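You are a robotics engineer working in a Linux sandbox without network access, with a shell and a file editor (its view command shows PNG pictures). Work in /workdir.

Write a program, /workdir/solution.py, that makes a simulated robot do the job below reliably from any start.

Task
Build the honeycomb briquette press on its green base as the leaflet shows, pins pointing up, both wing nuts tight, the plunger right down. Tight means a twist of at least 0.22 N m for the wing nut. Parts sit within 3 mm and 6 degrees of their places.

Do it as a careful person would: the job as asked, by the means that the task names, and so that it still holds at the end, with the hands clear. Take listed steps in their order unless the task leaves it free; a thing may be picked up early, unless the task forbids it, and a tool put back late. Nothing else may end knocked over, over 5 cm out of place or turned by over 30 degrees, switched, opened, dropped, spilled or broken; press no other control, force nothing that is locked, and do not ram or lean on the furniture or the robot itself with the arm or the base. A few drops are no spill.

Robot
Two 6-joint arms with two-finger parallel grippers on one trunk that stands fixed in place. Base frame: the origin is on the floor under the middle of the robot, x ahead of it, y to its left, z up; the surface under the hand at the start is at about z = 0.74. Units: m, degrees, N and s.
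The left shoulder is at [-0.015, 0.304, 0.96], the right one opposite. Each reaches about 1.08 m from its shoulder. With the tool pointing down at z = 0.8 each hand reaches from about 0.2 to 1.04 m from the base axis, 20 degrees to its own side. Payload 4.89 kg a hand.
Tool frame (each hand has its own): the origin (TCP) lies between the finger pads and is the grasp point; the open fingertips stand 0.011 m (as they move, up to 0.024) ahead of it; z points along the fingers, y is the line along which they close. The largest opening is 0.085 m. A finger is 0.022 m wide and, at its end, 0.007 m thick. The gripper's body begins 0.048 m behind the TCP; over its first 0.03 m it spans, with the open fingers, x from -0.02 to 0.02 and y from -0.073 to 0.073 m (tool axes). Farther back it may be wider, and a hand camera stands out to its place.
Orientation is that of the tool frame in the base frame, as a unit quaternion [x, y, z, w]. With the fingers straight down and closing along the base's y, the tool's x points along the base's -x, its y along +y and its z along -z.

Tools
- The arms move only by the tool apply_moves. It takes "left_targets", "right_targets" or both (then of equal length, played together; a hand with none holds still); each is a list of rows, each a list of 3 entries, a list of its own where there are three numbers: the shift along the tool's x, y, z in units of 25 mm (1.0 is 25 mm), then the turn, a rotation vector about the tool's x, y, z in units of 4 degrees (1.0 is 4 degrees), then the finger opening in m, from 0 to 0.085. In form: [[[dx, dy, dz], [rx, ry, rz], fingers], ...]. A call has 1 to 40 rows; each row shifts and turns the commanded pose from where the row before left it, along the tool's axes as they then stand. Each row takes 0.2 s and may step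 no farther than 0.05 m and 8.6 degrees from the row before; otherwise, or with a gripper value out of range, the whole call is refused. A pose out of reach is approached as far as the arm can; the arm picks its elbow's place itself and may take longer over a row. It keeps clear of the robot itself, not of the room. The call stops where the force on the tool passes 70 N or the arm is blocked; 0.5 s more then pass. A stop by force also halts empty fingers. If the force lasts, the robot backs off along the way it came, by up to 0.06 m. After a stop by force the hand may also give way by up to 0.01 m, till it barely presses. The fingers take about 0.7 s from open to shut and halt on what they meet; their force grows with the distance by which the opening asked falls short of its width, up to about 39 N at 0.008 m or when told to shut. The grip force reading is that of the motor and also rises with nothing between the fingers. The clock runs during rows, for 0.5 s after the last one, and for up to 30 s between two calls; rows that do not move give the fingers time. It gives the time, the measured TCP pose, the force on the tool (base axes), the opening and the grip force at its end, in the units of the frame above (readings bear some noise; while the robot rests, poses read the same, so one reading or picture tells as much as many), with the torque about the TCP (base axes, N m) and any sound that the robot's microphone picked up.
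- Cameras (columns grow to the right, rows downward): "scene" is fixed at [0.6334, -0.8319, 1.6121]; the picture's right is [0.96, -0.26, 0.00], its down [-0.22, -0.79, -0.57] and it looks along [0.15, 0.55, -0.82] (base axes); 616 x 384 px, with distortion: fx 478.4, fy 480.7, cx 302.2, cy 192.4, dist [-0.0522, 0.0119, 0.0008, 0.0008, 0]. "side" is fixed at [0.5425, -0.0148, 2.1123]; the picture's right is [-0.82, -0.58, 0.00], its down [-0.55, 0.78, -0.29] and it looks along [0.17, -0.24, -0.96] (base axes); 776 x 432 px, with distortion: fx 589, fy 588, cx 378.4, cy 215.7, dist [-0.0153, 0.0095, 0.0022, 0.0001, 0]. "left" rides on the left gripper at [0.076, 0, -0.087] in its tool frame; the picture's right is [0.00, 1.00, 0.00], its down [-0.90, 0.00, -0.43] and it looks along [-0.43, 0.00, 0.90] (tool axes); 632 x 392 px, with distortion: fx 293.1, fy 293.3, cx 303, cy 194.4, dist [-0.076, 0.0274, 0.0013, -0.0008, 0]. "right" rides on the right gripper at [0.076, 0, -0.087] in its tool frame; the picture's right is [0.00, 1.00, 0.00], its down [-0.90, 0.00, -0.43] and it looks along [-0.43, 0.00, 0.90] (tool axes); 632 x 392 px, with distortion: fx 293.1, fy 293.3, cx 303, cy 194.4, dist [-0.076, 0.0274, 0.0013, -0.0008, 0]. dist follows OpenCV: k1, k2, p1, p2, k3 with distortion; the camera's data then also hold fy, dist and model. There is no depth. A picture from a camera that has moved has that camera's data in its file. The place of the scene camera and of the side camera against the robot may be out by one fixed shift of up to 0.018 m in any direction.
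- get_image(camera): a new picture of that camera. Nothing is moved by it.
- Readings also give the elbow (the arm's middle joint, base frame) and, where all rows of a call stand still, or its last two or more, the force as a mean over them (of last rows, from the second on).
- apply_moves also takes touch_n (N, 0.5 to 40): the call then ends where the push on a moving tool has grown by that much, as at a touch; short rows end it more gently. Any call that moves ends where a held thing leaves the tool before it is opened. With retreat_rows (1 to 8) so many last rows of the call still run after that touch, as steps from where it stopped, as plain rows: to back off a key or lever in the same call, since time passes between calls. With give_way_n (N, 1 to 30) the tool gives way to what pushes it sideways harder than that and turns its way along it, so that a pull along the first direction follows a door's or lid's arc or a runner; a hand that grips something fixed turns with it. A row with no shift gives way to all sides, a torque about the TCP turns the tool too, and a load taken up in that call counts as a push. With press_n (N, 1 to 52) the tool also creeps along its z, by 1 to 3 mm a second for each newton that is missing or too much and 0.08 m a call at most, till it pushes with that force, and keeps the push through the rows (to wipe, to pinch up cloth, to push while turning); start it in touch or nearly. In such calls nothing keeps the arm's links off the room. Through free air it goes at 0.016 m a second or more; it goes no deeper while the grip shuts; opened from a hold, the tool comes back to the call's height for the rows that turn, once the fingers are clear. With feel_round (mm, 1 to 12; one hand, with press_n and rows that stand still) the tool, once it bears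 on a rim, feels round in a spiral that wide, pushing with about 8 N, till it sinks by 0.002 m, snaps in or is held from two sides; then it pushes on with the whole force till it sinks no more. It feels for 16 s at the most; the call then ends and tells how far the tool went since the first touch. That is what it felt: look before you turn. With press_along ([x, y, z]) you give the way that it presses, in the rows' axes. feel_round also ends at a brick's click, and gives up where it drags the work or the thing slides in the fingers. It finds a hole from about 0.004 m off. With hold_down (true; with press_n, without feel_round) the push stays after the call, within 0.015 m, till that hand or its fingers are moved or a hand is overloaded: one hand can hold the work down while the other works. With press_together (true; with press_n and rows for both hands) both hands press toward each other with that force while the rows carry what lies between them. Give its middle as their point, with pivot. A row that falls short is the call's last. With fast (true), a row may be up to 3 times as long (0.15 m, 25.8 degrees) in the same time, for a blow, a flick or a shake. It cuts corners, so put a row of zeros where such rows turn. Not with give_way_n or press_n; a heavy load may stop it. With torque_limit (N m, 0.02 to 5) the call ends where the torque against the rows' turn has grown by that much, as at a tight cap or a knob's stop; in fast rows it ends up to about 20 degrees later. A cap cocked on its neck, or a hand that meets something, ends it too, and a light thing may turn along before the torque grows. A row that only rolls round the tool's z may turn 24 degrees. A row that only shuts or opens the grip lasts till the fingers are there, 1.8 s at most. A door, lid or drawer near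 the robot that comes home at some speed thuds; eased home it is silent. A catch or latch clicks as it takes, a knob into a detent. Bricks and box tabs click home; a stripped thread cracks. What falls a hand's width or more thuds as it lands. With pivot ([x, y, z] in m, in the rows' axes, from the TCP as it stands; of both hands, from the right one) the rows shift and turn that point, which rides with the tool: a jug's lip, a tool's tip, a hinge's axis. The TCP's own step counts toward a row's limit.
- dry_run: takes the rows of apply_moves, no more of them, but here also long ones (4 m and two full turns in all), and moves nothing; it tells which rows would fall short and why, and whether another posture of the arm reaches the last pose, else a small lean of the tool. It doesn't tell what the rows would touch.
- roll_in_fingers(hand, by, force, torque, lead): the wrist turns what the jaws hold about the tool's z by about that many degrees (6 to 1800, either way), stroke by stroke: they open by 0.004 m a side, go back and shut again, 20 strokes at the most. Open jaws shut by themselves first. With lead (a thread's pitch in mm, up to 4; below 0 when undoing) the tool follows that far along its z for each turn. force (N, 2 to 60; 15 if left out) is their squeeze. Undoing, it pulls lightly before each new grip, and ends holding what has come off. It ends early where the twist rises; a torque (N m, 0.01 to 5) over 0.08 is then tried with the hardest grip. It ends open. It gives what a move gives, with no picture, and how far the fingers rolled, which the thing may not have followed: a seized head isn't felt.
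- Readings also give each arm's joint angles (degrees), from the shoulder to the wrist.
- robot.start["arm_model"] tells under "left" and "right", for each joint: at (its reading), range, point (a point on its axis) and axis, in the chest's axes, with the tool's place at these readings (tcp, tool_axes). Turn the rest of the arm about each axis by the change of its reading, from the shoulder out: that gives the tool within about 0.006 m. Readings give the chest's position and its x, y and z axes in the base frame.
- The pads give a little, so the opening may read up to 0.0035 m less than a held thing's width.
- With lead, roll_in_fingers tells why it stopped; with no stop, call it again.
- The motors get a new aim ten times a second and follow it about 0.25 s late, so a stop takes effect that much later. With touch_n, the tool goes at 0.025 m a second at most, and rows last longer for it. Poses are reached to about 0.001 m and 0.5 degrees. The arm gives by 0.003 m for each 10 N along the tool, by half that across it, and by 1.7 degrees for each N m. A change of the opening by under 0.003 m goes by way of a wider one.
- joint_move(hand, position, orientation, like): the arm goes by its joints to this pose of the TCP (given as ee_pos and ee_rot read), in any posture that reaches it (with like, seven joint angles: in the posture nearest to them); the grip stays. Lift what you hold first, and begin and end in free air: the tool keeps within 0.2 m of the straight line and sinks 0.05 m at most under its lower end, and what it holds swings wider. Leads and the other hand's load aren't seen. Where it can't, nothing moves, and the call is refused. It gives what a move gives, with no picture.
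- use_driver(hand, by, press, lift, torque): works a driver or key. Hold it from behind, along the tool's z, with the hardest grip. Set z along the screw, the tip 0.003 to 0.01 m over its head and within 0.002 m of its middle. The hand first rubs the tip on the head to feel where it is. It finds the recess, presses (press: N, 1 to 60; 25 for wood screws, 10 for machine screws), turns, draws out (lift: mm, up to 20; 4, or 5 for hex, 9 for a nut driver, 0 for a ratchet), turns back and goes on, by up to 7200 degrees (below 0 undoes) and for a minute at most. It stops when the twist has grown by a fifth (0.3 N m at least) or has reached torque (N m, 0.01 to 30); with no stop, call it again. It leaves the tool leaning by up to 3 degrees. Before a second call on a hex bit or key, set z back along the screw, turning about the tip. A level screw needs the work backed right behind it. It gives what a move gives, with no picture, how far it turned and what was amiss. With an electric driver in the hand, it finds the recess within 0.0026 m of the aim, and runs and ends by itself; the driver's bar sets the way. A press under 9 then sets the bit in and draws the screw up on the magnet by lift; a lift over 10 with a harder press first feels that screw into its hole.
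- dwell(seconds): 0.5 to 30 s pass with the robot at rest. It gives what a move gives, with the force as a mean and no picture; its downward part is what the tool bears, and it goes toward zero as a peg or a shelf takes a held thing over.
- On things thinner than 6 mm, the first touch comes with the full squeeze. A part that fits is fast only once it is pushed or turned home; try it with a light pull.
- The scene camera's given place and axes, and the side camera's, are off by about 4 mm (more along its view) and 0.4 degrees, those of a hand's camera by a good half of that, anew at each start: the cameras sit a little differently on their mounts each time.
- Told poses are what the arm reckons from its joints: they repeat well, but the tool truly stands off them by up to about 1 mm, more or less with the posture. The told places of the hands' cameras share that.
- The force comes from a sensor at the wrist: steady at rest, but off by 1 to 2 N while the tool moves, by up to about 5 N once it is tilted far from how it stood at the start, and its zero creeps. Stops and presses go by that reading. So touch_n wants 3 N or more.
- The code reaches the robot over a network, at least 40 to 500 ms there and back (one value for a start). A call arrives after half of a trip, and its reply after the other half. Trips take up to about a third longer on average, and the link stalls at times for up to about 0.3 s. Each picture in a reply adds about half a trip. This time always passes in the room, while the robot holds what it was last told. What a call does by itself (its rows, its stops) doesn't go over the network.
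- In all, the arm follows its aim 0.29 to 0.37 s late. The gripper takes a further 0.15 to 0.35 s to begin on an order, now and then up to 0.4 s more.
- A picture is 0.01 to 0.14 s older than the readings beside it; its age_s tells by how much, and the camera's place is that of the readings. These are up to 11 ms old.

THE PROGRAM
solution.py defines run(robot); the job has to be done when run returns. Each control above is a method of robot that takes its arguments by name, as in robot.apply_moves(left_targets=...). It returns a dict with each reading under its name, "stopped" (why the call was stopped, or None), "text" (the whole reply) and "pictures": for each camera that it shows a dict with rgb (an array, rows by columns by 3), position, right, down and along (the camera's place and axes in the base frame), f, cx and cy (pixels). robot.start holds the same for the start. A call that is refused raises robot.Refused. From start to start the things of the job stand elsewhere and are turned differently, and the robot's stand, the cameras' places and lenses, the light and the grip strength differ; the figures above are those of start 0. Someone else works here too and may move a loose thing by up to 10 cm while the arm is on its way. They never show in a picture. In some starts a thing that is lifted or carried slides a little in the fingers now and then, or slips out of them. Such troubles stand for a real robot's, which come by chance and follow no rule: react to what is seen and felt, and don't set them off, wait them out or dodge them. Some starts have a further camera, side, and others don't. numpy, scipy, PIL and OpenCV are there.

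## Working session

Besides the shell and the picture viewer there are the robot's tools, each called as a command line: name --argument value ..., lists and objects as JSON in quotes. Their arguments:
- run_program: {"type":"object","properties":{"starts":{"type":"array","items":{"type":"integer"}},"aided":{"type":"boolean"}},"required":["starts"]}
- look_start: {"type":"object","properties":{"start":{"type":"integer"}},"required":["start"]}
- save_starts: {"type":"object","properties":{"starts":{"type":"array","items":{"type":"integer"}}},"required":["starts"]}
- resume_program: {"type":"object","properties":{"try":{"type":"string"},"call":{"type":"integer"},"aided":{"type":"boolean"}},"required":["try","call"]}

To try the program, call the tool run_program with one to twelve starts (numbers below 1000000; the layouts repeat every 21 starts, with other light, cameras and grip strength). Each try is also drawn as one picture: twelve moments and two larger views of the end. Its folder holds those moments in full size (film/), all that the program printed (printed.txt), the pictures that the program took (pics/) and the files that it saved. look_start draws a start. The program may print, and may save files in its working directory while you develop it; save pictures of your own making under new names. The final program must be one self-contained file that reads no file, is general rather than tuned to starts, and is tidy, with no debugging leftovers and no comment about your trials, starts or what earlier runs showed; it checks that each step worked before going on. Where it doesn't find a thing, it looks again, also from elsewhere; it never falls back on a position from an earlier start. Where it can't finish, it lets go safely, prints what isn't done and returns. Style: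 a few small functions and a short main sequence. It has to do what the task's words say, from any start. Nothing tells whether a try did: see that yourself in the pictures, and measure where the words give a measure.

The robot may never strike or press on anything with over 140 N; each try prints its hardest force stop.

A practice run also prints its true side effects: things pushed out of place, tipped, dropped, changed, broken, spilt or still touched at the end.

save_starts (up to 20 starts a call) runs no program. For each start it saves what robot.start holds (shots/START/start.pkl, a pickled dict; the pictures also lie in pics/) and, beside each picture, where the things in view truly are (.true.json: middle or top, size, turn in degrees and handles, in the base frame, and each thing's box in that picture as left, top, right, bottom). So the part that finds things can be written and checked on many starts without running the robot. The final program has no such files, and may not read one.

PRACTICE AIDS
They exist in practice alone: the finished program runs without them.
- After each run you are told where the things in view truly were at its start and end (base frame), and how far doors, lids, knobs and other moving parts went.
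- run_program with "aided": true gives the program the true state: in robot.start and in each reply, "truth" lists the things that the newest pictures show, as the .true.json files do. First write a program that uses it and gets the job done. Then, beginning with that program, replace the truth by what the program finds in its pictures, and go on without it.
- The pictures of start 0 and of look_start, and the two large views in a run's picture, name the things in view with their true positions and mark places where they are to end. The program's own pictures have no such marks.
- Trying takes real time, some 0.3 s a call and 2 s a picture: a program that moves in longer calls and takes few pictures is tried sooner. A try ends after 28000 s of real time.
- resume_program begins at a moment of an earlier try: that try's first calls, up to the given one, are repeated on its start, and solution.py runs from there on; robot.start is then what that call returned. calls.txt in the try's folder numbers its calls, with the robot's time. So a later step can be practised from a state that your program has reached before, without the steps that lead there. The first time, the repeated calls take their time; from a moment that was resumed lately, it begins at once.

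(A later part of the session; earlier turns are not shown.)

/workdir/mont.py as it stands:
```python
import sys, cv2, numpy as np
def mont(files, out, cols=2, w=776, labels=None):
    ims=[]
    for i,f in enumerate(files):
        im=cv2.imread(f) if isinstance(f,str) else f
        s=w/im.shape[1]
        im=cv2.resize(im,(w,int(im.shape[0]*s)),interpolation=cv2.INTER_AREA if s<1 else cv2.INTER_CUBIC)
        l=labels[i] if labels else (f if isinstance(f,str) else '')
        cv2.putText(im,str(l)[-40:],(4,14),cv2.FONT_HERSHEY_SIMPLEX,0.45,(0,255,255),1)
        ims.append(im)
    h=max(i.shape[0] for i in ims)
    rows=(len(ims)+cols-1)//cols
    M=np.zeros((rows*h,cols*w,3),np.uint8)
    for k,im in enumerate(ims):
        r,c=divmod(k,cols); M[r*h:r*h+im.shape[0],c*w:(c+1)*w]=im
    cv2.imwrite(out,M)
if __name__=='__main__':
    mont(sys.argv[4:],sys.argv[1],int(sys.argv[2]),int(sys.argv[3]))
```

View /workdir/v/side_a.png

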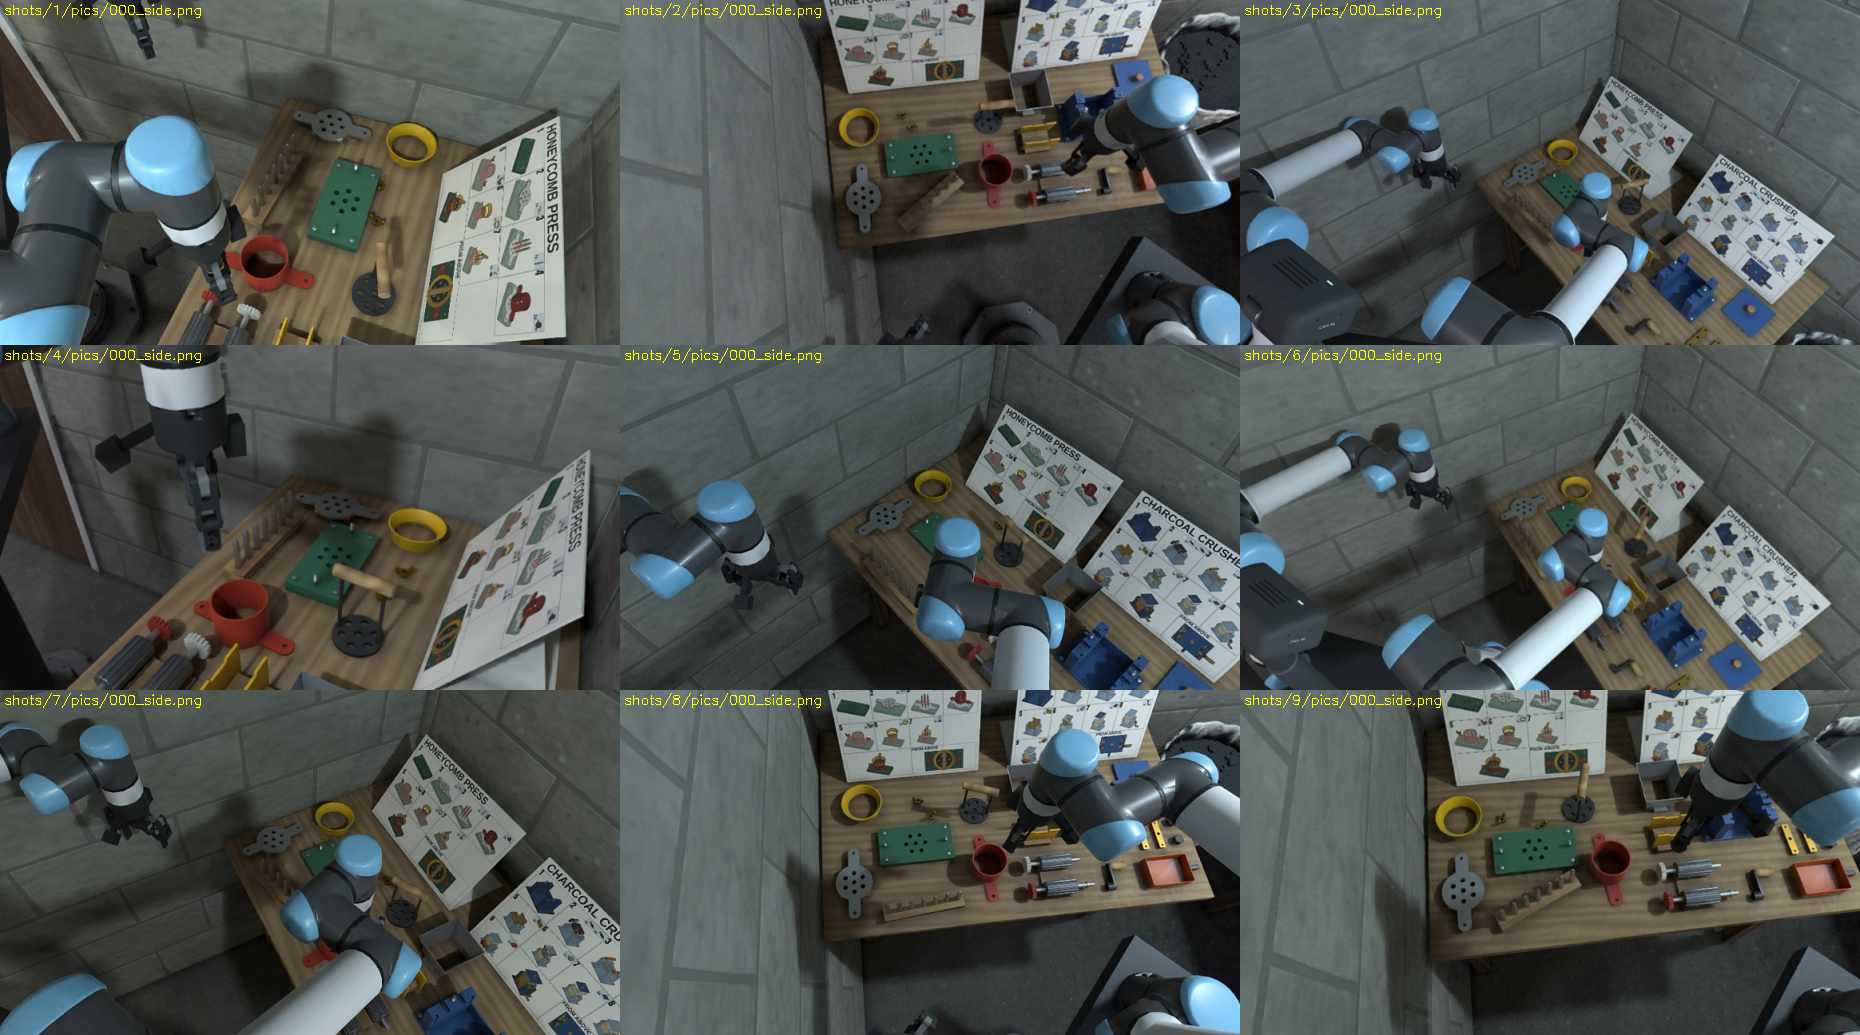

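View /workdir/v/scene_a.png

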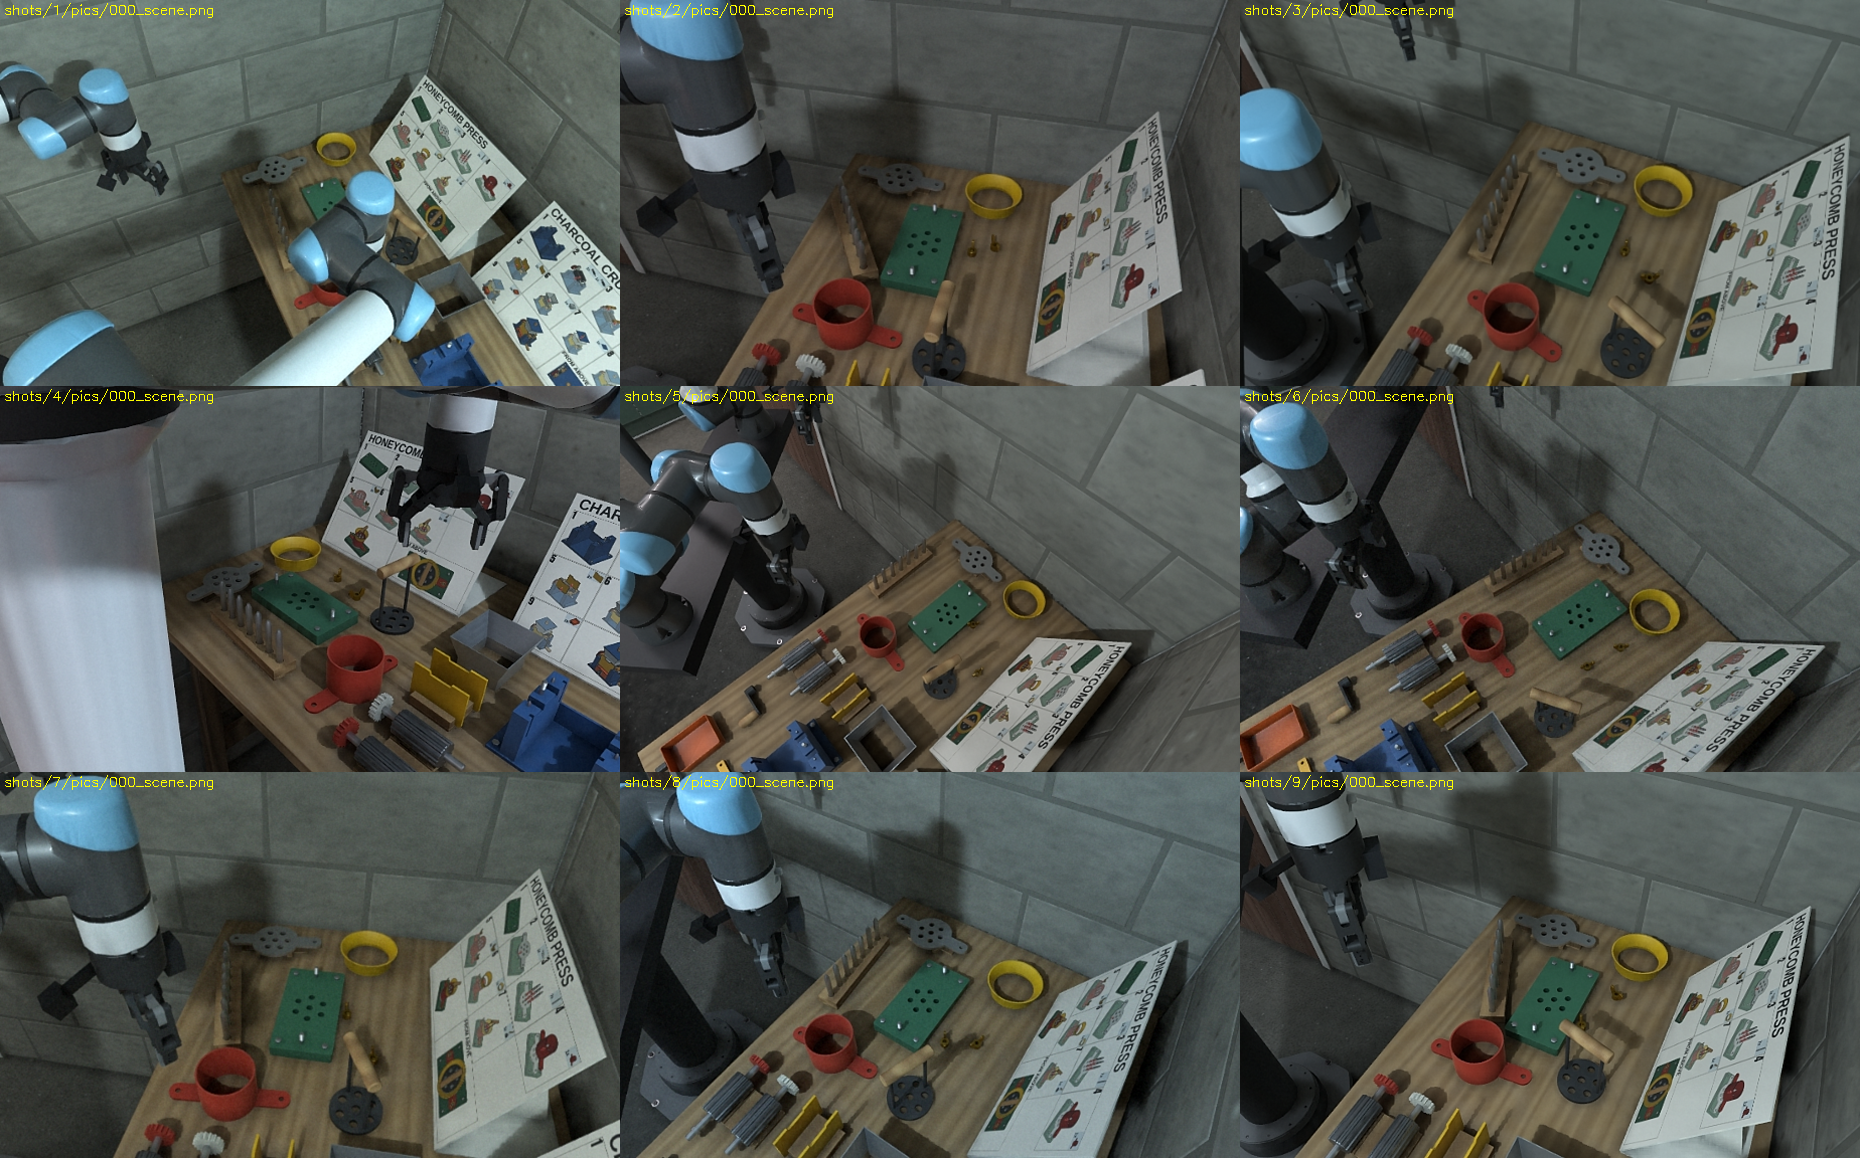

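```bash
cd /workdir; cat > truth.py <<'E'
import json,glob
def truth(s):
    T=[]
    for f in glob.glob(f'/workdir/shots/{s}/pics/*.true.json'):
        for t in json.load(open(f))['things']:
            if not any(t['name']==u['name'] and t['centre']==u['centre'] for u in T): T.append(t)
    return T
if __name__=='__main__':
    names=set()
    for s in range(20):
        T=truth(s); names|={t['name'] for t in T}
    print(names)
    for n in ['lifting plate','red press barrel','yellow filling collar','black plunger','wing nut']:
        print(n)
        for s in range(20):
            print('  ',s,[(t['centre'],t['yaw'],t['tilt']) for t in truth(s) if t['name']==n])
    for s in range(20):
        P=sorted([(t['centre'],t['yaw']) for t in truth(s) if t['name']=='core pin'])
        print(s,len(P),P[0],P[-1])
E
python3 truth.py; python3 mont.py v/r_a.png 3 632 shots/{1,2,3,4,5,6,7,8,9}/pics/000_right.png
```

```text
{'red geared roller', 'yellow filling collar', 'core pin', 'roller cradle', 'wing nut', 'lifting plate', 'white geared roller', 'black plunger', 'red press barrel', 'yellow guard plate'}
lifting plate
   0 [([0.904, -0.194, 0.757], -49.0, 0)]
   1 [([0.929, -0.121, 0.757], -45.0, 0)]
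   2 [([0.872, -0.166, 0.757], -48.0, 0)]
   3 [([0.889, -0.197, 0.757], -44.0, 0)]
   4 [([0.887, -0.198, 0.757], -40.0, 0)]
   5 [([0.935, -0.146, 0.757], -46.0, 0)]
   6 [([0.85, -0.158, 0.757], -43.0, 0)]
   7 [([0.874, -0.16, 0.757], -40.0, 0)]
   8 [([0.839, -0.209, 0.757], -47.0, 0)]
   9 [([0.884, -0.176, 0.757], -45.0, 0)]
   10 [([0.872, -0.188, 0.757], -40.0, 0)]
   11 [([0.83, -0.193, 0.757], -40.0, 0)]
   12 [([0.887, -0.194, 0.757], -42.0, 0)]
   13 [([0.867, -0.166, 0.757], -43.0, 0)]
   14 [([0.892, -0.185, 0.757], -37.0, 0)]
   15 [([0.882, -0.173, 0.757], -44.0, 0)]
   16 [([0.911, -0.118, 0.757], -41.0, 0)]
   17 [([0.88, -0.163, 0.757], -39.0, 0)]
   18 [([0.918, -0.187, 0.757], -42.0, 0)]
   19 [([0.891, -0.157, 0.757], -47.0, 0)]
red press barrel
   0 [([0.568, -0.453, 0.775], -41.0, 0)]
   1 [([0.625, -0.407, 0.775], -42.0, 0)]
   2 [([0.607, -0.458, 0.775], -50.0, 0)]
   3 [([0.628, -0.49, 0.775], -57.0, 0)]
   4 [([0.602, -0.477, 0.775], -48.0, 0)]
   5 [([0.659, -0.425, 0.775], -48.0, 0)]
   6 [([0.596, -0.472, 0.775], -42.0, 0)]
   7 [([0.596, -0.445, 0.775], -41.0, 0)]
   8 [([0.575, -0.484, 0.775], -41.0, 0)]
   9 [([0.638, -0.454, 0.775], 139.0, 0)]
   10 [([0.609, -0.462, 0.775], -46.0, 0)]
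   11 [([0.558, -0.496, 0.775], -36.0, 0)]
   12 [([0.584, -0.477, 0.775], -45.0, 0)]
   13 [([0.588, -0.46, 0.775], -52.0, 0)]
   14 [([0.607, -0.48, 0.775], -53.0, 0)]
   15 [([0.568, -0.454, 0.775], -48.0, 0)]
   16 [([0.647, -0.44, 0.775], -32.0, 0)]
   17 [([0.586, -0.451, 0.775], -34.0, 0)]
   18 [([0.621, -0.48, 0.775], 131.0, 0)]
   19 [([0.578, -0.45, 0.775], -46.0, 0)]
yellow filling collar
   0 [([1.022, -0.346, 0.757], -137.0, 0)]
   1 [([1.072, -0.266, 0.757], 135.0, 0)]
   2 [([1.015, -0.328, 0.757], 43.0, 0)]
   3 [([1.019, -0.331, 0.757], -134.0, 0)]
   4 [([1.014, -0.342, 0.757], 46.0, 0)]
   5 [([1.07, -0.286, 0.757], -135.0, 0)]
   6 [([0.992, -0.339, 0.757], 130.0, 0)]
   7 [([1.013, -0.315, 0.757], 134.0, 0)]
   8 [([0.987, -0.408, 0.757], 143.0, 0)]
   9 [([1.03, -0.323, 0.757], -145.0, 0)]
   10 [([1.043, -0.326, 0.757], -100.0, 0)]
   11 [([0.967, -0.367, 0.757], -49.0, 0)]
   12 [([1.032, -0.347, 0.757], -132.0, 0)]
   13 [([1.008, -0.302, 0.757], 122.0, 0)]
   14 [([1.042, -0.319, 0.757], 31.0, 0)]
   15 [([1.009, -0.32, 0.757], -54.0, 0)]
   16 [([1.049, -0.28, 0.757], -150.0, 0)]
   17 [([1.007, -0.341, 0.757], -169.0, 0)]
   18 [([1.036, -0.335, 0.757], -133.0, 0)]
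   19 [([1.048, -0.346, 0.757], -128.0, 0)]
black plunger
   0 [([0.756, -0.549, 0.811], -155.0, 0)]
   1 [([0.801, -0.549, 0.811], 152.0, 0)]
   2 [([0.712, -0.594, 0.811], 133.0, 0)]
   3 [([0.793, -0.61, 0.811], 23.0, 0)]
   4 [([0.785, -0.557, 0.811], -138.0, 0)]
   5 [([0.831, -0.53, 0.811], -55.0, 0)]
   6 [([0.782, -0.618, 0.811], -100.0, 0)]
   7 [([0.751, -0.589, 0.811], 162.0, 0)]
   8 [([0.71, -0.613, 0.811], 114.0, 0)]
   9 [([0.802, -0.553, 0.811], 29.0, 0)]
   10 [([0.759, -0.586, 0.811], -113.0, 0)]
   11 [([0.754, -0.596, 0.811], -51.0, 0)]
   12 [([0.775, -0.631, 0.811], -24.0, 0)]
   13 [([0.776, -0.625, 0.811], -97.0, 0)]
   14 [([0.778, -0.593, 0.811], 44.0, 0)]
   15 [([0.751, -0.545, 0.811], -90.0, 0)]
   16 [([0.801, -0.573, 0.811], -19.0, 0)]
   17 [([0.757, -0.589, 0.811], -175.0, 0)]
   18 [([0.796, -0.587, 0.811], 34.0, 0)]
   19 [([0.748, -0.598, 0.811], 69.0, 0)]
wing nut
   0 [([0.887, -0.553, 0.752], -119.0, 0), ([0.832, -0.473, 0.752], -66.0, 0)]
   1 [([0.891, -0.409, 0.752], -60.0, 0), ([0.949, -0.333, 0.752], -143.0, 0)]
   2 [([0.89, -0.43, 0.752], -132.0, 0), ([0.937, -0.442, 0.752], -107.0, 0)]
   3 [([0.899, -0.498, 0.752], -18.0, 0), ([0.883, -0.427, 0.752], -127.0, 0)]
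   4 [([0.932, -0.445, 0.752], -22.0, 0), ([0.863, -0.487, 0.752], -68.0, 0)]
   5 [([0.931, -0.501, 0.752], 41.0, 0), ([0.922, -0.363, 0.752], 11.0, 0)]
   6 [([0.918, -0.436, 0.752], -168.0, 0), ([0.843, -0.494, 0.752], 28.0, 0)]
   7 [([0.87, -0.419, 0.752], -121.0, 0), ([0.84, -0.529, 0.752], 52.0, 0)]
   8 [([0.802, -0.512, 0.752], 76.0, 0), ([0.866, -0.529, 0.752], 25.0, 0)]
   9 [([0.943, -0.395, 0.752], -76.0, 0), ([0.846, -0.443, 0.752], -104.0, 0)]
   10 [([0.902, -0.427, 0.752], -127.0, 0), ([0.88, -0.487, 0.752], -152.0, 0)]
   11 [([0.867, -0.419, 0.752], 11.0, 0), ([0.913, -0.48, 0.752], -14.0, 0)]
   12 [([0.94, -0.403, 0.752], -173.0, 0), ([0.761, -0.496, 0.752], -37.0, 0)]
   13 [([0.969, -0.488, 0.752], -90.0, 0), ([0.94, -0.408, 0.752], 156.0, 0)]
   14 [([0.881, -0.418, 0.752], -7.0, 0), ([0.824, -0.512, 0.752], -17.0, 0)]
   15 [([0.916, -0.386, 0.752], 37.0, 0), ([0.907, -0.473, 0.752], -18.0, 0)]
   16 [([0.93, -0.356, 0.752], -98.0, 0), ([0.952, -0.401, 0.752], -145.0, 0)]
   17 [([0.87, -0.455, 0.752], 42.0, 0), ([0.82, -0.495, 0.752], 178.0, 0)]
   18 [([0.903, -0.423, 0.752], 80.0, 0), ([0.811, -0.481, 0.752], 168.0, 0)]
   19 [([0.866, -0.456, 0.752], 17.0, 0), ([0.969, -0.438, 0.752], 3.0, 0)]
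0 7 ([0.639, -0.368, 0.789], -121.0) ([0.737, -0.202, 0.789], -121.0)
1 7 ([0.651, -0.286, 0.789], -141.0) ([0.8, -0.166, 0.789], -141.0)
2 7 ([0.683, -0.371, 0.789], -102.0) ([0.724, -0.183, 0.789], -102.0)
3 7 ([0.621, -0.331, 0.789], -129.0) ([0.742, -0.182, 0.789], -129.0)
4 7 ([0.624, -0.347, 0.789], -138.0) ([0.767, -0.219, 0.789], -138.0)
5 7 ([0.634, -0.265, 0.789], -134.0) ([0.768, -0.128, 0.789], -134.0)
6 7 ([0.584, -0.315, 0.789], -137.0) ([0.724, -0.184, 0.789], -137.0)
7 7 ([0.647, -0.35, 0.789], -120.0) ([0.743, -0.183, 0.789], -120.0)
8 7 ([0.583, -0.354, 0.789], -130.0) ([0.706, -0.206, 0.789], -130.0)
9 7 ([0.688, -0.361, 0.789], -111.0) ([0.757, -0.182, 0.789], -111.0)
10 7 ([0.59, -0.307, 0.789], -134.0) ([0.723, -0.169, 0.789], -134.0)
11 7 ([0.573, -0.358, 0.789], -142.0) ([0.724, -0.239, 0.789], -142.0)
12 7 ([0.614, -0.311, 0.789], -161.0) ([0.796, -0.247, 0.789], -161.0)
13 7 ([0.612, -0.315, 0.789], -155.0) ([0.785, -0.233, 0.789], -155.0)
14 7 ([0.637, -0.338, 0.789], -134.0) ([0.771, -0.201, 0.789], -134.0)
15 7 ([0.614, -0.299, 0.789], -159.0) ([0.793, -0.229, 0.789], -159.0)
16 7 ([0.663, -0.286, 0.789], -138.0) ([0.806, -0.158, 0.789], -138.0)
17 7 ([0.61, -0.3, 0.789], -160.0) ([0.79, -0.233, 0.789], -160.0)
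18 7 ([0.612, -0.321, 0.789], -130.0) ([0.735, -0.173, 0.789], -130.0)
19 7 ([0.615, -0.314, 0.789], -129.0) ([0.737, -0.166, 0.789], -129.0)
```

View /workdir/v/r_a.png

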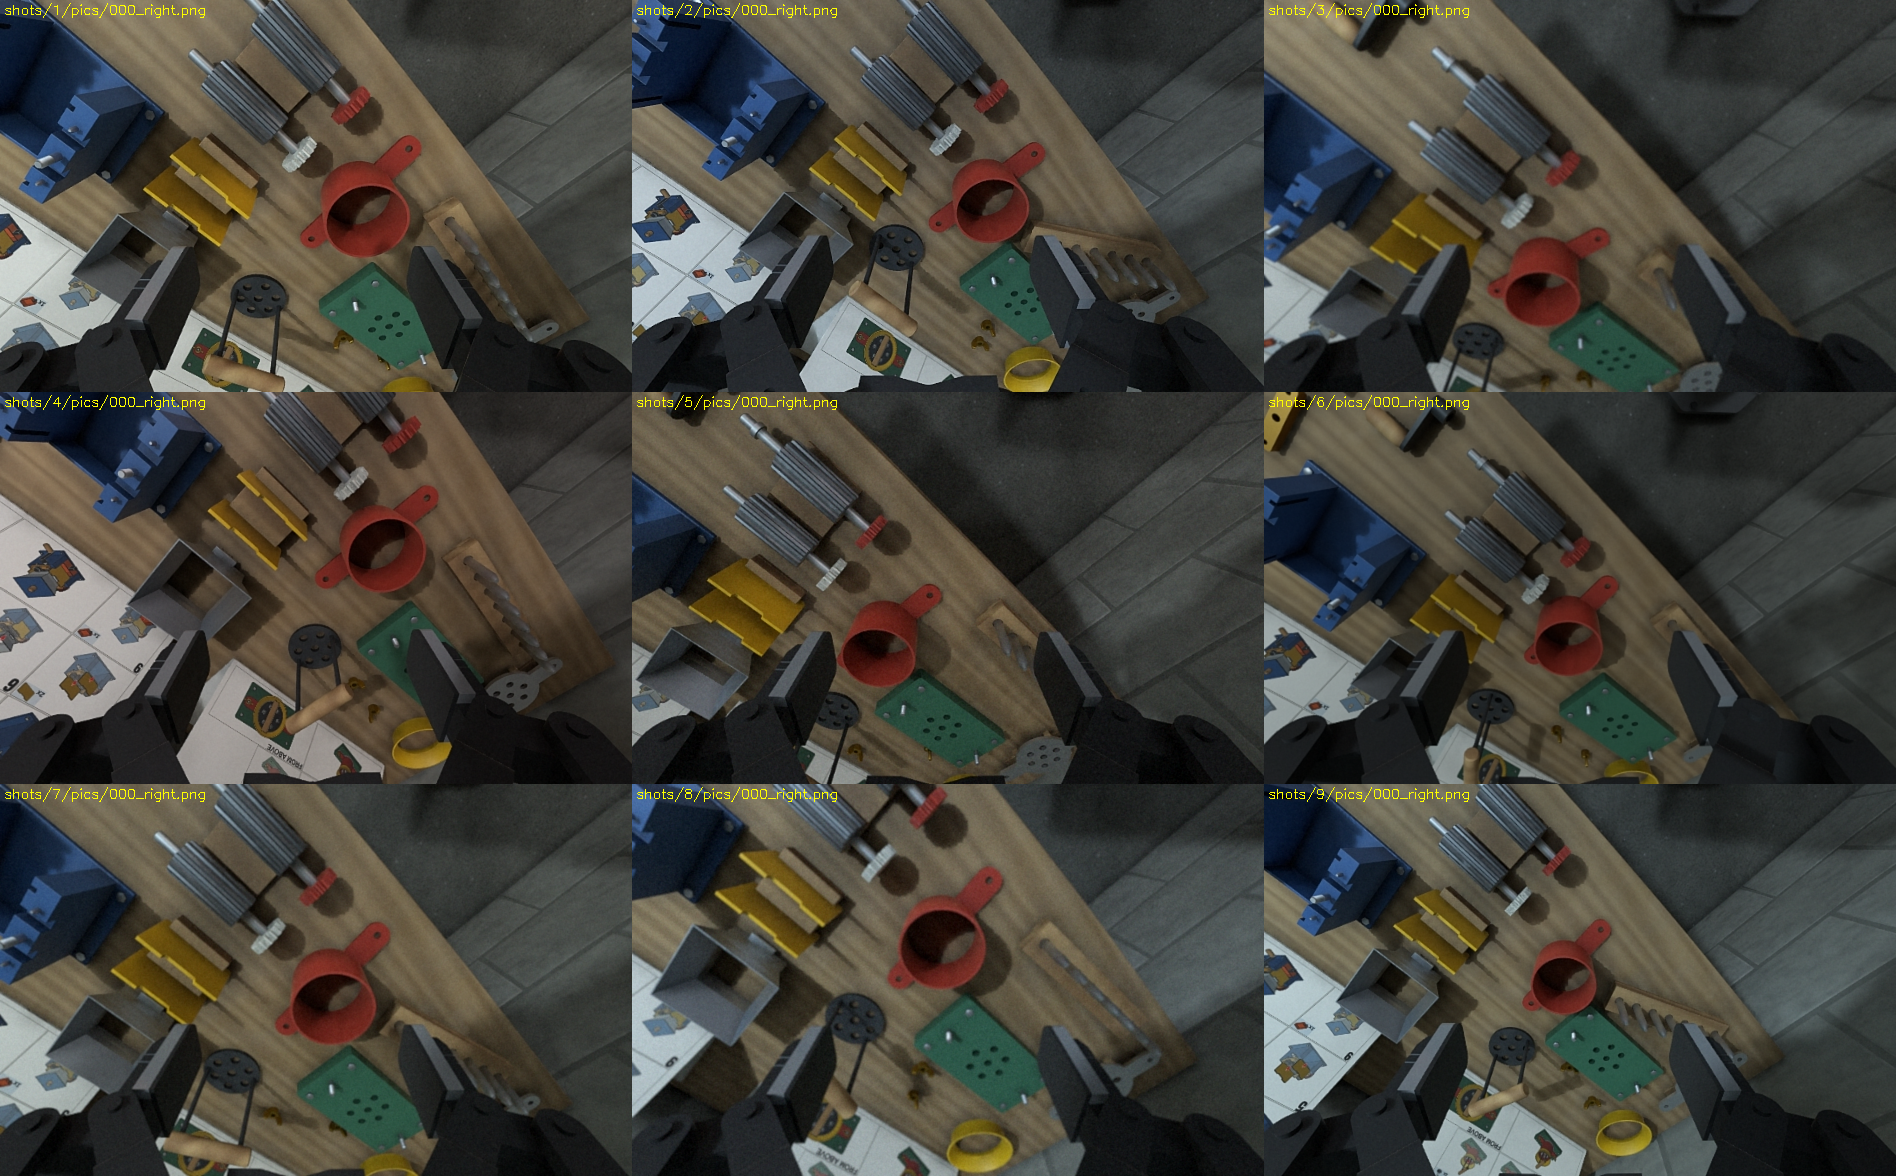

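```bash
cd /workdir; cat > lib0.py <<'E'
import numpy as np, cv2, pickle, time
from scipy.spatial.transform import Rotation as Rot
def down(yaw, tilt=0.0, tdir=None):
    """tool pointing down; camera looks toward azimuth yaw; tilt leans the fingers toward azimuth tdir"""
    R=Rot.from_euler('z',yaw,degrees=True)*Rot.from_quat([0,1,0,0])
    if tilt:
        a=np.radians(yaw if tdir is None else tdir)
        R=Rot.from_rotvec(np.radians(tilt)*np.array([np.sin(a),-np.cos(a),0]))*R
    return R
class Arm:
    def __init__(s,robot,hand='right'):
        s.r=robot; s.h=hand; s.last=robot.start; s.sync(); s.g=min(0.085,s.last[hand+'_gripper_width']); s.n=0
    def sync(s):
        s.p=np.array(s.last[s.h+'_ee_pos']); s.R=Rot.from_quat(s.last[s.h+'_ee_rot'])
    def rows(s,p,R,g,step=0.04,ang=7.5,n=None):
        p=np.array(p,float); rv=(s.R.inv()*R).as_rotvec()
        n=n or int(max(1,np.ceil(np.linalg.norm(p-s.p)/step),np.ceil(np.degrees(np.linalg.norm(rv))/ang)))
        out=[]; Rk=s.R
        for k in range(n):
            out.append([list(Rk.inv().apply((p-s.p)/n)/0.025),list(np.degrees(rv)/n/4),g])
            Rk=Rk*Rot.from_rotvec(rv/n)
        return out
    def go(s,p,R=None,g=None,step=0.04,n=None,still=0,**kw):
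        R=s.R if R is None else R; g=s.g if g is None else g
        rows=s.rows(p,R,g,step,n=n)+[[[0,0,0],[0,0,0],g]]*still
        s.last=s.r.apply_moves(**{s.h+'_targets':rows},**kw); s.g=g
        s.sync()
        print('go',np.round(p,4),'->',s.p,'ang err %.2f'%np.degrees((R.inv()*s.R).magnitude()),'t',s.last['time'],'F',s.last[s.h+'_force'],'w',s.last[s.h+'_gripper_width'],'q',s.last[s.h+'_joint angles'],s.last['stopped'],list(s.last.get('pictures',{})))
        return s.last
    def snap(s,name,cam=None):
        r=s.r.get_image(camera=cam or s.h); pic=r['pictures'][cam or s.h]
        pickle.dump(dict(pic=pic,p=s.p,q=s.R.as_quat(),truth=r.get('truth')),open(name+'.pkl','wb'))
        cv2.imwrite(name+'.png',pic['rgb'][:,:,::-1]); return r
    def look(s,target,dist,yaw,pitch,**kw):
        """camera at dist from target, looking toward azimuth yaw, pitch degrees off straight down"""
        R=down(yaw,pitch-25.4); al=R.apply([-0.429,0,0.903])
        c=np.array(target)-dist*al
        return s.go(c-R.apply([0.076,0,-0.087]),R,**kw)
E
cat lib0.py > solution.py; cat >> solution.py <<'E'
def run(robot):
    a=Arm(robot)
    a.go([0.65,-0.40,1.08],down(0))
    print(a.last['text'])
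    r=a.snap('a0'); print(r['text'], r.keys())
    a.look([1.0,-0.60,0.88],0.36,-45,55); a.snap('l0')
    a.look([1.0,-0.60,0.90],0.24,-45,55); a.snap('l1')
    a.look([1.06,-0.54,0.92],0.20,-45,55); a.snap('l2')
    a.look([0.94,-0.68,0.92],0.20,-45,55); a.snap('l3')
    a.look([0.81,-0.37,0.76],0.35,-45,10); a.snap('b0')
    a.look([0.81,-0.37,0.76],0.22,-45,25); a.snap('b1')
    a.look([0.81,-0.37,0.76],0.22,-45,55); a.snap('b2')
    a.look([0.81,-0.37,0.76],0.35,0,25); a.snap('b3')
    a.look([0.904,-0.194,0.76],0.25,20,35); a.snap('p0')
    a.look([1.022,-0.346,0.76],0.25,0,45); a.snap('c0')
    a.look([0.85,-0.5,0.76],0.22,0,30); a.snap('n0')
    a.look([0.756,-0.549,0.80],0.30,-45,50); a.snap('pl0')
    a.look([0.688,-0.285,0.80],0.25,-31,45); a.snap('pin0')
    a.look([0.568,-0.453,0.78],0.25,0,30); a.snap('r0')
E
```

```text
(no output)
```

run_program --starts '[0]' --aided true

```text
start 0: the program ran to its end; ended at 34 s after 30 calls; force stops 0; side effects: none; picture: runs/002_start0/film.png
truly, at the start (base frame, m): lifting plate middle [0.904, -0.194, 0.757], turned -49.0 degrees; core pin middle [0.737, -0.202, 0.789], turned -121.0 degrees; core pin middle [0.72, -0.23, 0.789], turned -121.0 degrees; core pin middle [0.704, -0.258, 0.789], turned -121.0 degrees; core pin middle [0.688, -0.285, 0.789], turned -121.0 degrees; core pin middle [0.672, -0.313, 0.789], turned -121.0 degrees; core pin middle [0.655, -0.34, 0.789], turned -121.0 degrees; core pin middle [0.639, -0.368, 0.789], turned -121.0 degrees; red press barrel middle [0.568, -0.453, 0.775], turned -41.0 degrees; yellow filling collar middle [1.022, -0.346, 0.757], turned -137.0 degrees; black plunger middle [0.756, -0.549, 0.811], turned -155.0 degrees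; wing nut middle [0.887, -0.553, 0.752], turned -119.0 degrees; wing nut middle [0.832, -0.473, 0.752], turned -66.0 degrees; red geared roller middle [0.409, -0.523, 0.769], turned -45.0 degrees; white geared roller middle [0.472, -0.57, 0.769], turned 135.0 degrees; roller cradle middle [0.441, -0.546, 0.746], turned -135.0 degrees
truly, at the end (base frame, m): lifting plate middle [0.904, -0.194, 0.757], turned -49.0 degrees; core pin middle [0.737, -0.202, 0.789], turned -121.0 degrees; core pin middle [0.72, -0.23, 0.789], turned -121.0 degrees; core pin middle [0.704, -0.258, 0.789], turned -121.0 degrees; core pin middle [0.688, -0.285, 0.789], turned -121.0 degrees; core pin middle [0.672, -0.313, 0.789], turned -121.0 degrees; core pin middle [0.655, -0.34, 0.789], turned -121.0 degrees; core pin middle [0.639, -0.368, 0.789], turned -121.0 degrees; red press barrel middle [0.568, -0.453, 0.775], turned -41.0 degrees; yellow filling collar middle [1.022, -0.346, 0.757], turned -137.0 degrees; black plunger middle [0.756, -0.549, 0.811], turned -155.0 degrees; wing nut middle [0.887, -0.553, 0.752], turned -119.0 degrees; wing nut middle [0.832, -0.473, 0.752], turned -66.0 degrees; red geared roller middle [0.409, -0.523, 0.769], turned -45.0 degrees; white geared roller middle [0.472, -0.57, 0.769], turned 135.0 degrees; yellow guard plate middle [0.545, -0.608, 0.781], turned -135.0 degrees
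[0.146, -0.4299, 1.376]
right joints allow a turn about the tool's z of: [180.0, -160.0]
chest position: [0.0, 0.0001, 0.9601]
chest axes: [[1.0, 0.0001, 0.0], [-0.0001, 1.0, 0.0], [0.0, 0.0, 1.0]]
taken dict_keys(['stopped', 'text', 'taken', 'truth', 'pictures'])
go [ 0.8686 -0.4686  1.0483] -> [ 0.8683 -0.4697  1.0486] ang err 0.08 t 4.7 F [-0.4, 0.0, 1.6] w 0.0851 q [-7.9, 34.4, 0.0, 69.3, 128.2, 107.3, 33.3] None []
go [ 0.9381 -0.5381  0.9995] -> [ 0.9388 -0.5376  1.0005] ang err 0.08 t 6.3 F [0.1, 0.4, 1.9] w 0.0851 q [-12.1, 46.8, 0.0, 55.5, 127.9, 105.5, 29.3] None []
go [ 1.0213 -0.5013  0.9965] -> [ 1.0212 -0.5014  0.9962] ang err 0.15 t 8.0 F [-0.3, -0.2, 1.3] w 0.0851 q [-8.6, 64.4, 0.0, 22.5, 111.6, 107.1, 32.7] None []
go [ 0.9013 -0.6413  0.9965] -> [ 0.9004 -0.6414  0.9968] ang err 0.40 t 10.1 F [-0.2, 0.5, 1.4] w 0.0851 q [-20.4, 43.1, 0.0, 63.2, 134.0, 101.7, 21.7] None []
go [ 0.8025 -0.3625  1.0005] -> [ 0.8031 -0.362   1.0005] ang err 0.40 t 12.8 F [-0.6, -0.2, -1.1] w 0.0851 q [-8.7, 42.8, 0.0, 49.6, 79.7, 81.4, 35.5] None []
go [ 0.7976 -0.3576  0.8718] -> [ 0.797  -0.3579  0.8721] ang err 0.60 t 14.7 F [0.1, -0.2, 0.1] w 0.0851 q [-5.8, 40.5, 0.0, 74.8, 114.5, 89.5, 39.0] None []
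go [ 0.7597 -0.3197  0.848 ] -> [ 0.7606 -0.3195  0.8477] ang err 0.33 t 16.8 F [0.2, 0.0, 1.7] w 0.0851 q [4.8, 37.2, 0.0, 97.6, 155.1, 112.4, 45.8] None []
go [ 0.7375 -0.37    0.9896] -> [ 0.7373 -0.3697  0.99  ] ang err 0.17 t 19.4 F [-0.1, 0.1, 0.2] w 0.0851 q [-7.0, 26.6, 0.0, 79.4, 105.6, 90.2, -7.1] None []
go [ 0.8533 -0.2125  0.8916] -> [ 0.854  -0.2123  0.8914] ang err 0.55 t 21.7 F [0.0, 0.8, -0.6] w 0.0851 q [4.4, 46.0, 0.0, 65.0, 119.8, 87.3, -15.0] None []
go [ 0.946  -0.346   0.8802] -> [ 0.9459 -0.3461  0.88  ] ang err 0.27 t 23.8 F [0.6, 1.3, -0.3] w 0.0851 q [-4.4, 52.6, 0.0, 58.9, 131.2, 88.3, -4.1] None []
go [ 0.8227 -0.5     0.8698] -> [ 0.8229 -0.5003  0.8703] ang err 0.53 t 26.0 F [0.3, 0.5, 0.1] w 0.0851 q [-16.4, 41.8, 0.0, 74.4, 121.0, 88.9, -16.7] None []
go [ 0.668  -0.461   0.9453] -> [ 0.6685 -0.4613  0.9457] ang err 0.20 t 28.5 F [-0.1, 0.1, 0.7] w 0.0851 q [-11.3, 15.9, 0.0, 111.5, 148.3, 103.2, 31.4] None []
go [ 0.6229 -0.2459  0.9202] -> [ 0.6229 -0.2453  0.9202] ang err 0.15 t 30.8 F [0.5, 0.5, 0.8] w 0.0851 q [9.3, 16.4, 0.0, 112.4, 143.9, 102.5, 38.7] None []
go [ 0.5257 -0.453   0.9158] -> [ 0.5256 -0.4529  0.9155] ang err 0.27 t 33.2 F [0.0, 0.3, -0.1] w 0.0851 q [-21.6, 1.8, 0.0, 125.2, 131.5, 88.4, -21.5] None []
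```

```bash
cd /workdir; ls runs/002_start0 runs/002_start0/*/; head -40 runs/002_start0/printed.txt; cat runs/002_start0/calls.txt | head; cd runs/002_start0; python3 ../../mont.py ../../v/l.png 2 950 l0.png l1.png l2.png l3.png
```

```text
runs/002_start0:
a0.pkl
a0.png
b0.pkl
b0.png
b1.pkl
b1.png
b2.pkl
b2.png
b3.pkl
b3.png
c0.pkl
c0.png
calls.txt
film
film.png
l0.pkl
l0.png
l1.pkl
l1.png
l2.pkl
l2.png
l3.pkl
l3.png
n0.pkl
n0.png
p0.pkl
p0.png
pics
pin0.pkl
pin0.png
pl0.pkl
pl0.png
printed.txt
r0.pkl
r0.png
solution.py

runs/002_start0/film/:
00_0s.png
01_6s.png
02_6s.png
03_13s.png
04_13s.png
05_19s.png
06_19s.png
07_26s.png
08_26s.png
09_33s.png
10_33s.png
11_34s.png

runs/002_start0/pics/:
000_left.json
000_left.png
000_right.json
000_right.png
000_scene.json
000_scene.png
000_side.json
000_side.png
002_right.json
002_right.png
004_right.json
004_right.png
007_right.json
007_right.png
009_right.json
009_right.png
011_right.json
011_right.png
014_right.json
014_right.png
016_right.json
016_right.png
018_right.json
018_right.png
021_right.json
021_right.png
023_right.json
023_right.png
025_right.json
025_right.png
028_right.json
028_right.png
030_right.json
030_right.png
032_right.json
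032_right.png
035_right.json
035_right.png
go [ 0.65 -0.4   1.08] -> [ 0.6496 -0.3995  1.0798] ang err 0.11 t 1.8 F [-0.2, 0.1, -0.1] w 0.0851 q [-11.1, 11.8, 0.0, 86.2, 97.8, 90.1, -11.2] None []
time: 1.8
left_ee_pos: [0.4742, -0.0056, 1.1035]
left_ee_rot: [-0.001, 1.0, 0.0, 0.0]
left_force: [0.2, 0.1, -0.4]
left_ft_torque: [-0.01, 0.04, 0.0]
left_gripper_width: 0.0851
left_gripper_force: 0.1
left_joint angles: [32.7, 11.9, 0.0, 82.5, 94.5, 90.0, 32.8]
left_elbow: [0.13, 0.367, 1.3759]
right_ee_pos: [0.6496, -0.3995, 1.0798]
right_ee_rot: [0.0, 1.0, 0.0, -0.001]
right_force: [-0.2, 0.1, -0.1]
right_ft_torque: [-0.01, -0.05, 0.0]
right_gripper_width: 0.0851
right_gripper_force: 0.1
right_joint angles: [-11.1, 11.8, 0.0, 86.2, 97.8, 90.1, -11.2]
right_elbow: [0.146, -0.4299, 1.376]
right joints allow a turn about the tool's z of: [180.0, -160.0]
chest position: [0.0, 0.0001, 0.9601]
chest axes: [[1.0, 0.0001, 0.0], [-0.0001, 1.0, 0.0], [0.0, 0.0, 1.0]]
taken dict_keys(['stopped', 'text', 'taken', 'truth', 'pictures'])
go [ 0.8686 -0.4686  1.0483] -> [ 0.8683 -0.4697  1.0486] ang err 0.08 t 4.7 F [-0.4, 0.0, 1.6] w 0.0851 q [-7.9, 34.4, 0.0, 69.3, 128.2, 107.3, 33.3] None []
go [ 0.9381 -0.5381  0.9995] -> [ 0.9388 -0.5376  1.0005] ang err 0.08 t 6.3 F [0.1, 0.4, 1.9] w 0.0851 q [-12.1, 46.8, 0.0, 55.5, 127.9, 105.5, 29.3] None []
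go [ 1.0213 -0.5013  0.9965] -> [ 1.0212 -0.5014  0.9962] ang err 0.15 t 8.0 F [-0.3, -0.2, 1.3] w 0.0851 q [-8.6, 64.4, 0.0, 22.5, 111.6, 107.1, 32.7] None []
go [ 0.9013 -0.6413  0.9965] -> [ 0.9004 -0.6414  0.9968] ang err 0.40 t 10.1 F [-0.2, 0.5, 1.4] w 0.0851 q [-20.4, 43.1, 0.0, 63.2, 134.0, 101.7, 21.7] None []
go [ 0.8025 -0.3625  1.0005] -> [ 0.8031 -0.362   1.0005] ang err 0.40 t 12.8 F [-0.6, -0.2, -1.1] w 0.0851 q [-8.7, 42.8, 0.0, 49.6, 79.7, 81.4, 35.5] None []
go [ 0.7976 -0.3576  0.8718] -> [ 0.797  -0.3579  0.8721] ang err 0.60 t 14.7 F [0.1, -0.2, 0.1] w 0.0851 q [-5.8, 40.5, 0.0, 74.8, 114.5, 89.5, 39.0] None []
go [ 0.7597 -0.3197  0.848 ] -> [ 0.7606 -0.3195  0.8477] ang err 0.33 t 16.8 F [0.2, 0.0, 1.7] w 0.0851 q [4.8, 37.2, 0.0, 97.6, 155.1, 112.4, 45.8] None []
go [ 0.7375 -0.37    0.9896] -> [ 0.7373 -0.3697  0.99  ] ang err 0.17 t 19.4 F [-0.1, 0.1, 0.2] w 0.0851 q [-7.0, 26.6, 0.0, 79.4, 105.6, 90.2, -7.1] None []
go [ 0.8533 -0.2125  0.8916] -> [ 0.854  -0.2123  0.8914] ang err 0.55 t 21.7 F [0.0, 0.8, -0.6] w 0.0851 q [4.4, 46.0, 0.0, 65.0, 119.8, 87.3, -15.0] None []
go [ 0.946  -0.346   0.8802] -> [ 0.9459 -0.3461  0.88  ] ang err 0.27 t 23.8 F [0.6, 1.3, -0.3] w 0.0851 q [-4.4, 52.6, 0.0, 58.9, 131.2, 88.3, -4.1] None []
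go [ 0.8227 -0.5     0.8698] -> [ 0.8229 -0.5003  0.8703] ang err 0.53 t 26.0 F [0.3, 0.5, 0.1] w 0.0851 q [-16.4, 41.8, 0.0, 74.4, 121.0, 88.9, -16.7] None []
go [ 0.668  -0.461   0.9453] -> [ 0.6685 -0.4613  0.9457] ang err 0.20 t 28.5 F [-0.1, 0.1, 0.7] w 0.0851 q [-11.3, 15.9, 0.0, 111.5, 148.3, 103.2, 31.4] None []
go [ 0.6229 -0.2459  0.9202] -> [ 0.6229 -0.2453  0.9202] ang err 0.15 t 30.8 F [0.5, 0.5, 0.8] w 0.0851 q [9.3, 16.4, 0.0, 112.4, 143.9, 102.5, 38.7] None []
go [ 0.5257 -0.453   0.9158] -> [ 0.5256 -0.4529  0.9155] ang err 0.27 t 33.2 F [0.0, 0.3, -0.1] w 0.0851 q [-21.6, 1.8, 0.0, 125.2, 131.5, 88.4, -21.5] None []
1 1.8 s apply_moves
2 1.9 s get_image
3 4.7 s apply_moves
4 4.8 s get_image
5 6.3 s apply_moves
6 6.5 s get_image
7 8.0 s apply_moves
8 8.2 s get_image
9 10.1 s apply_moves
10 10.3 s get_image
```

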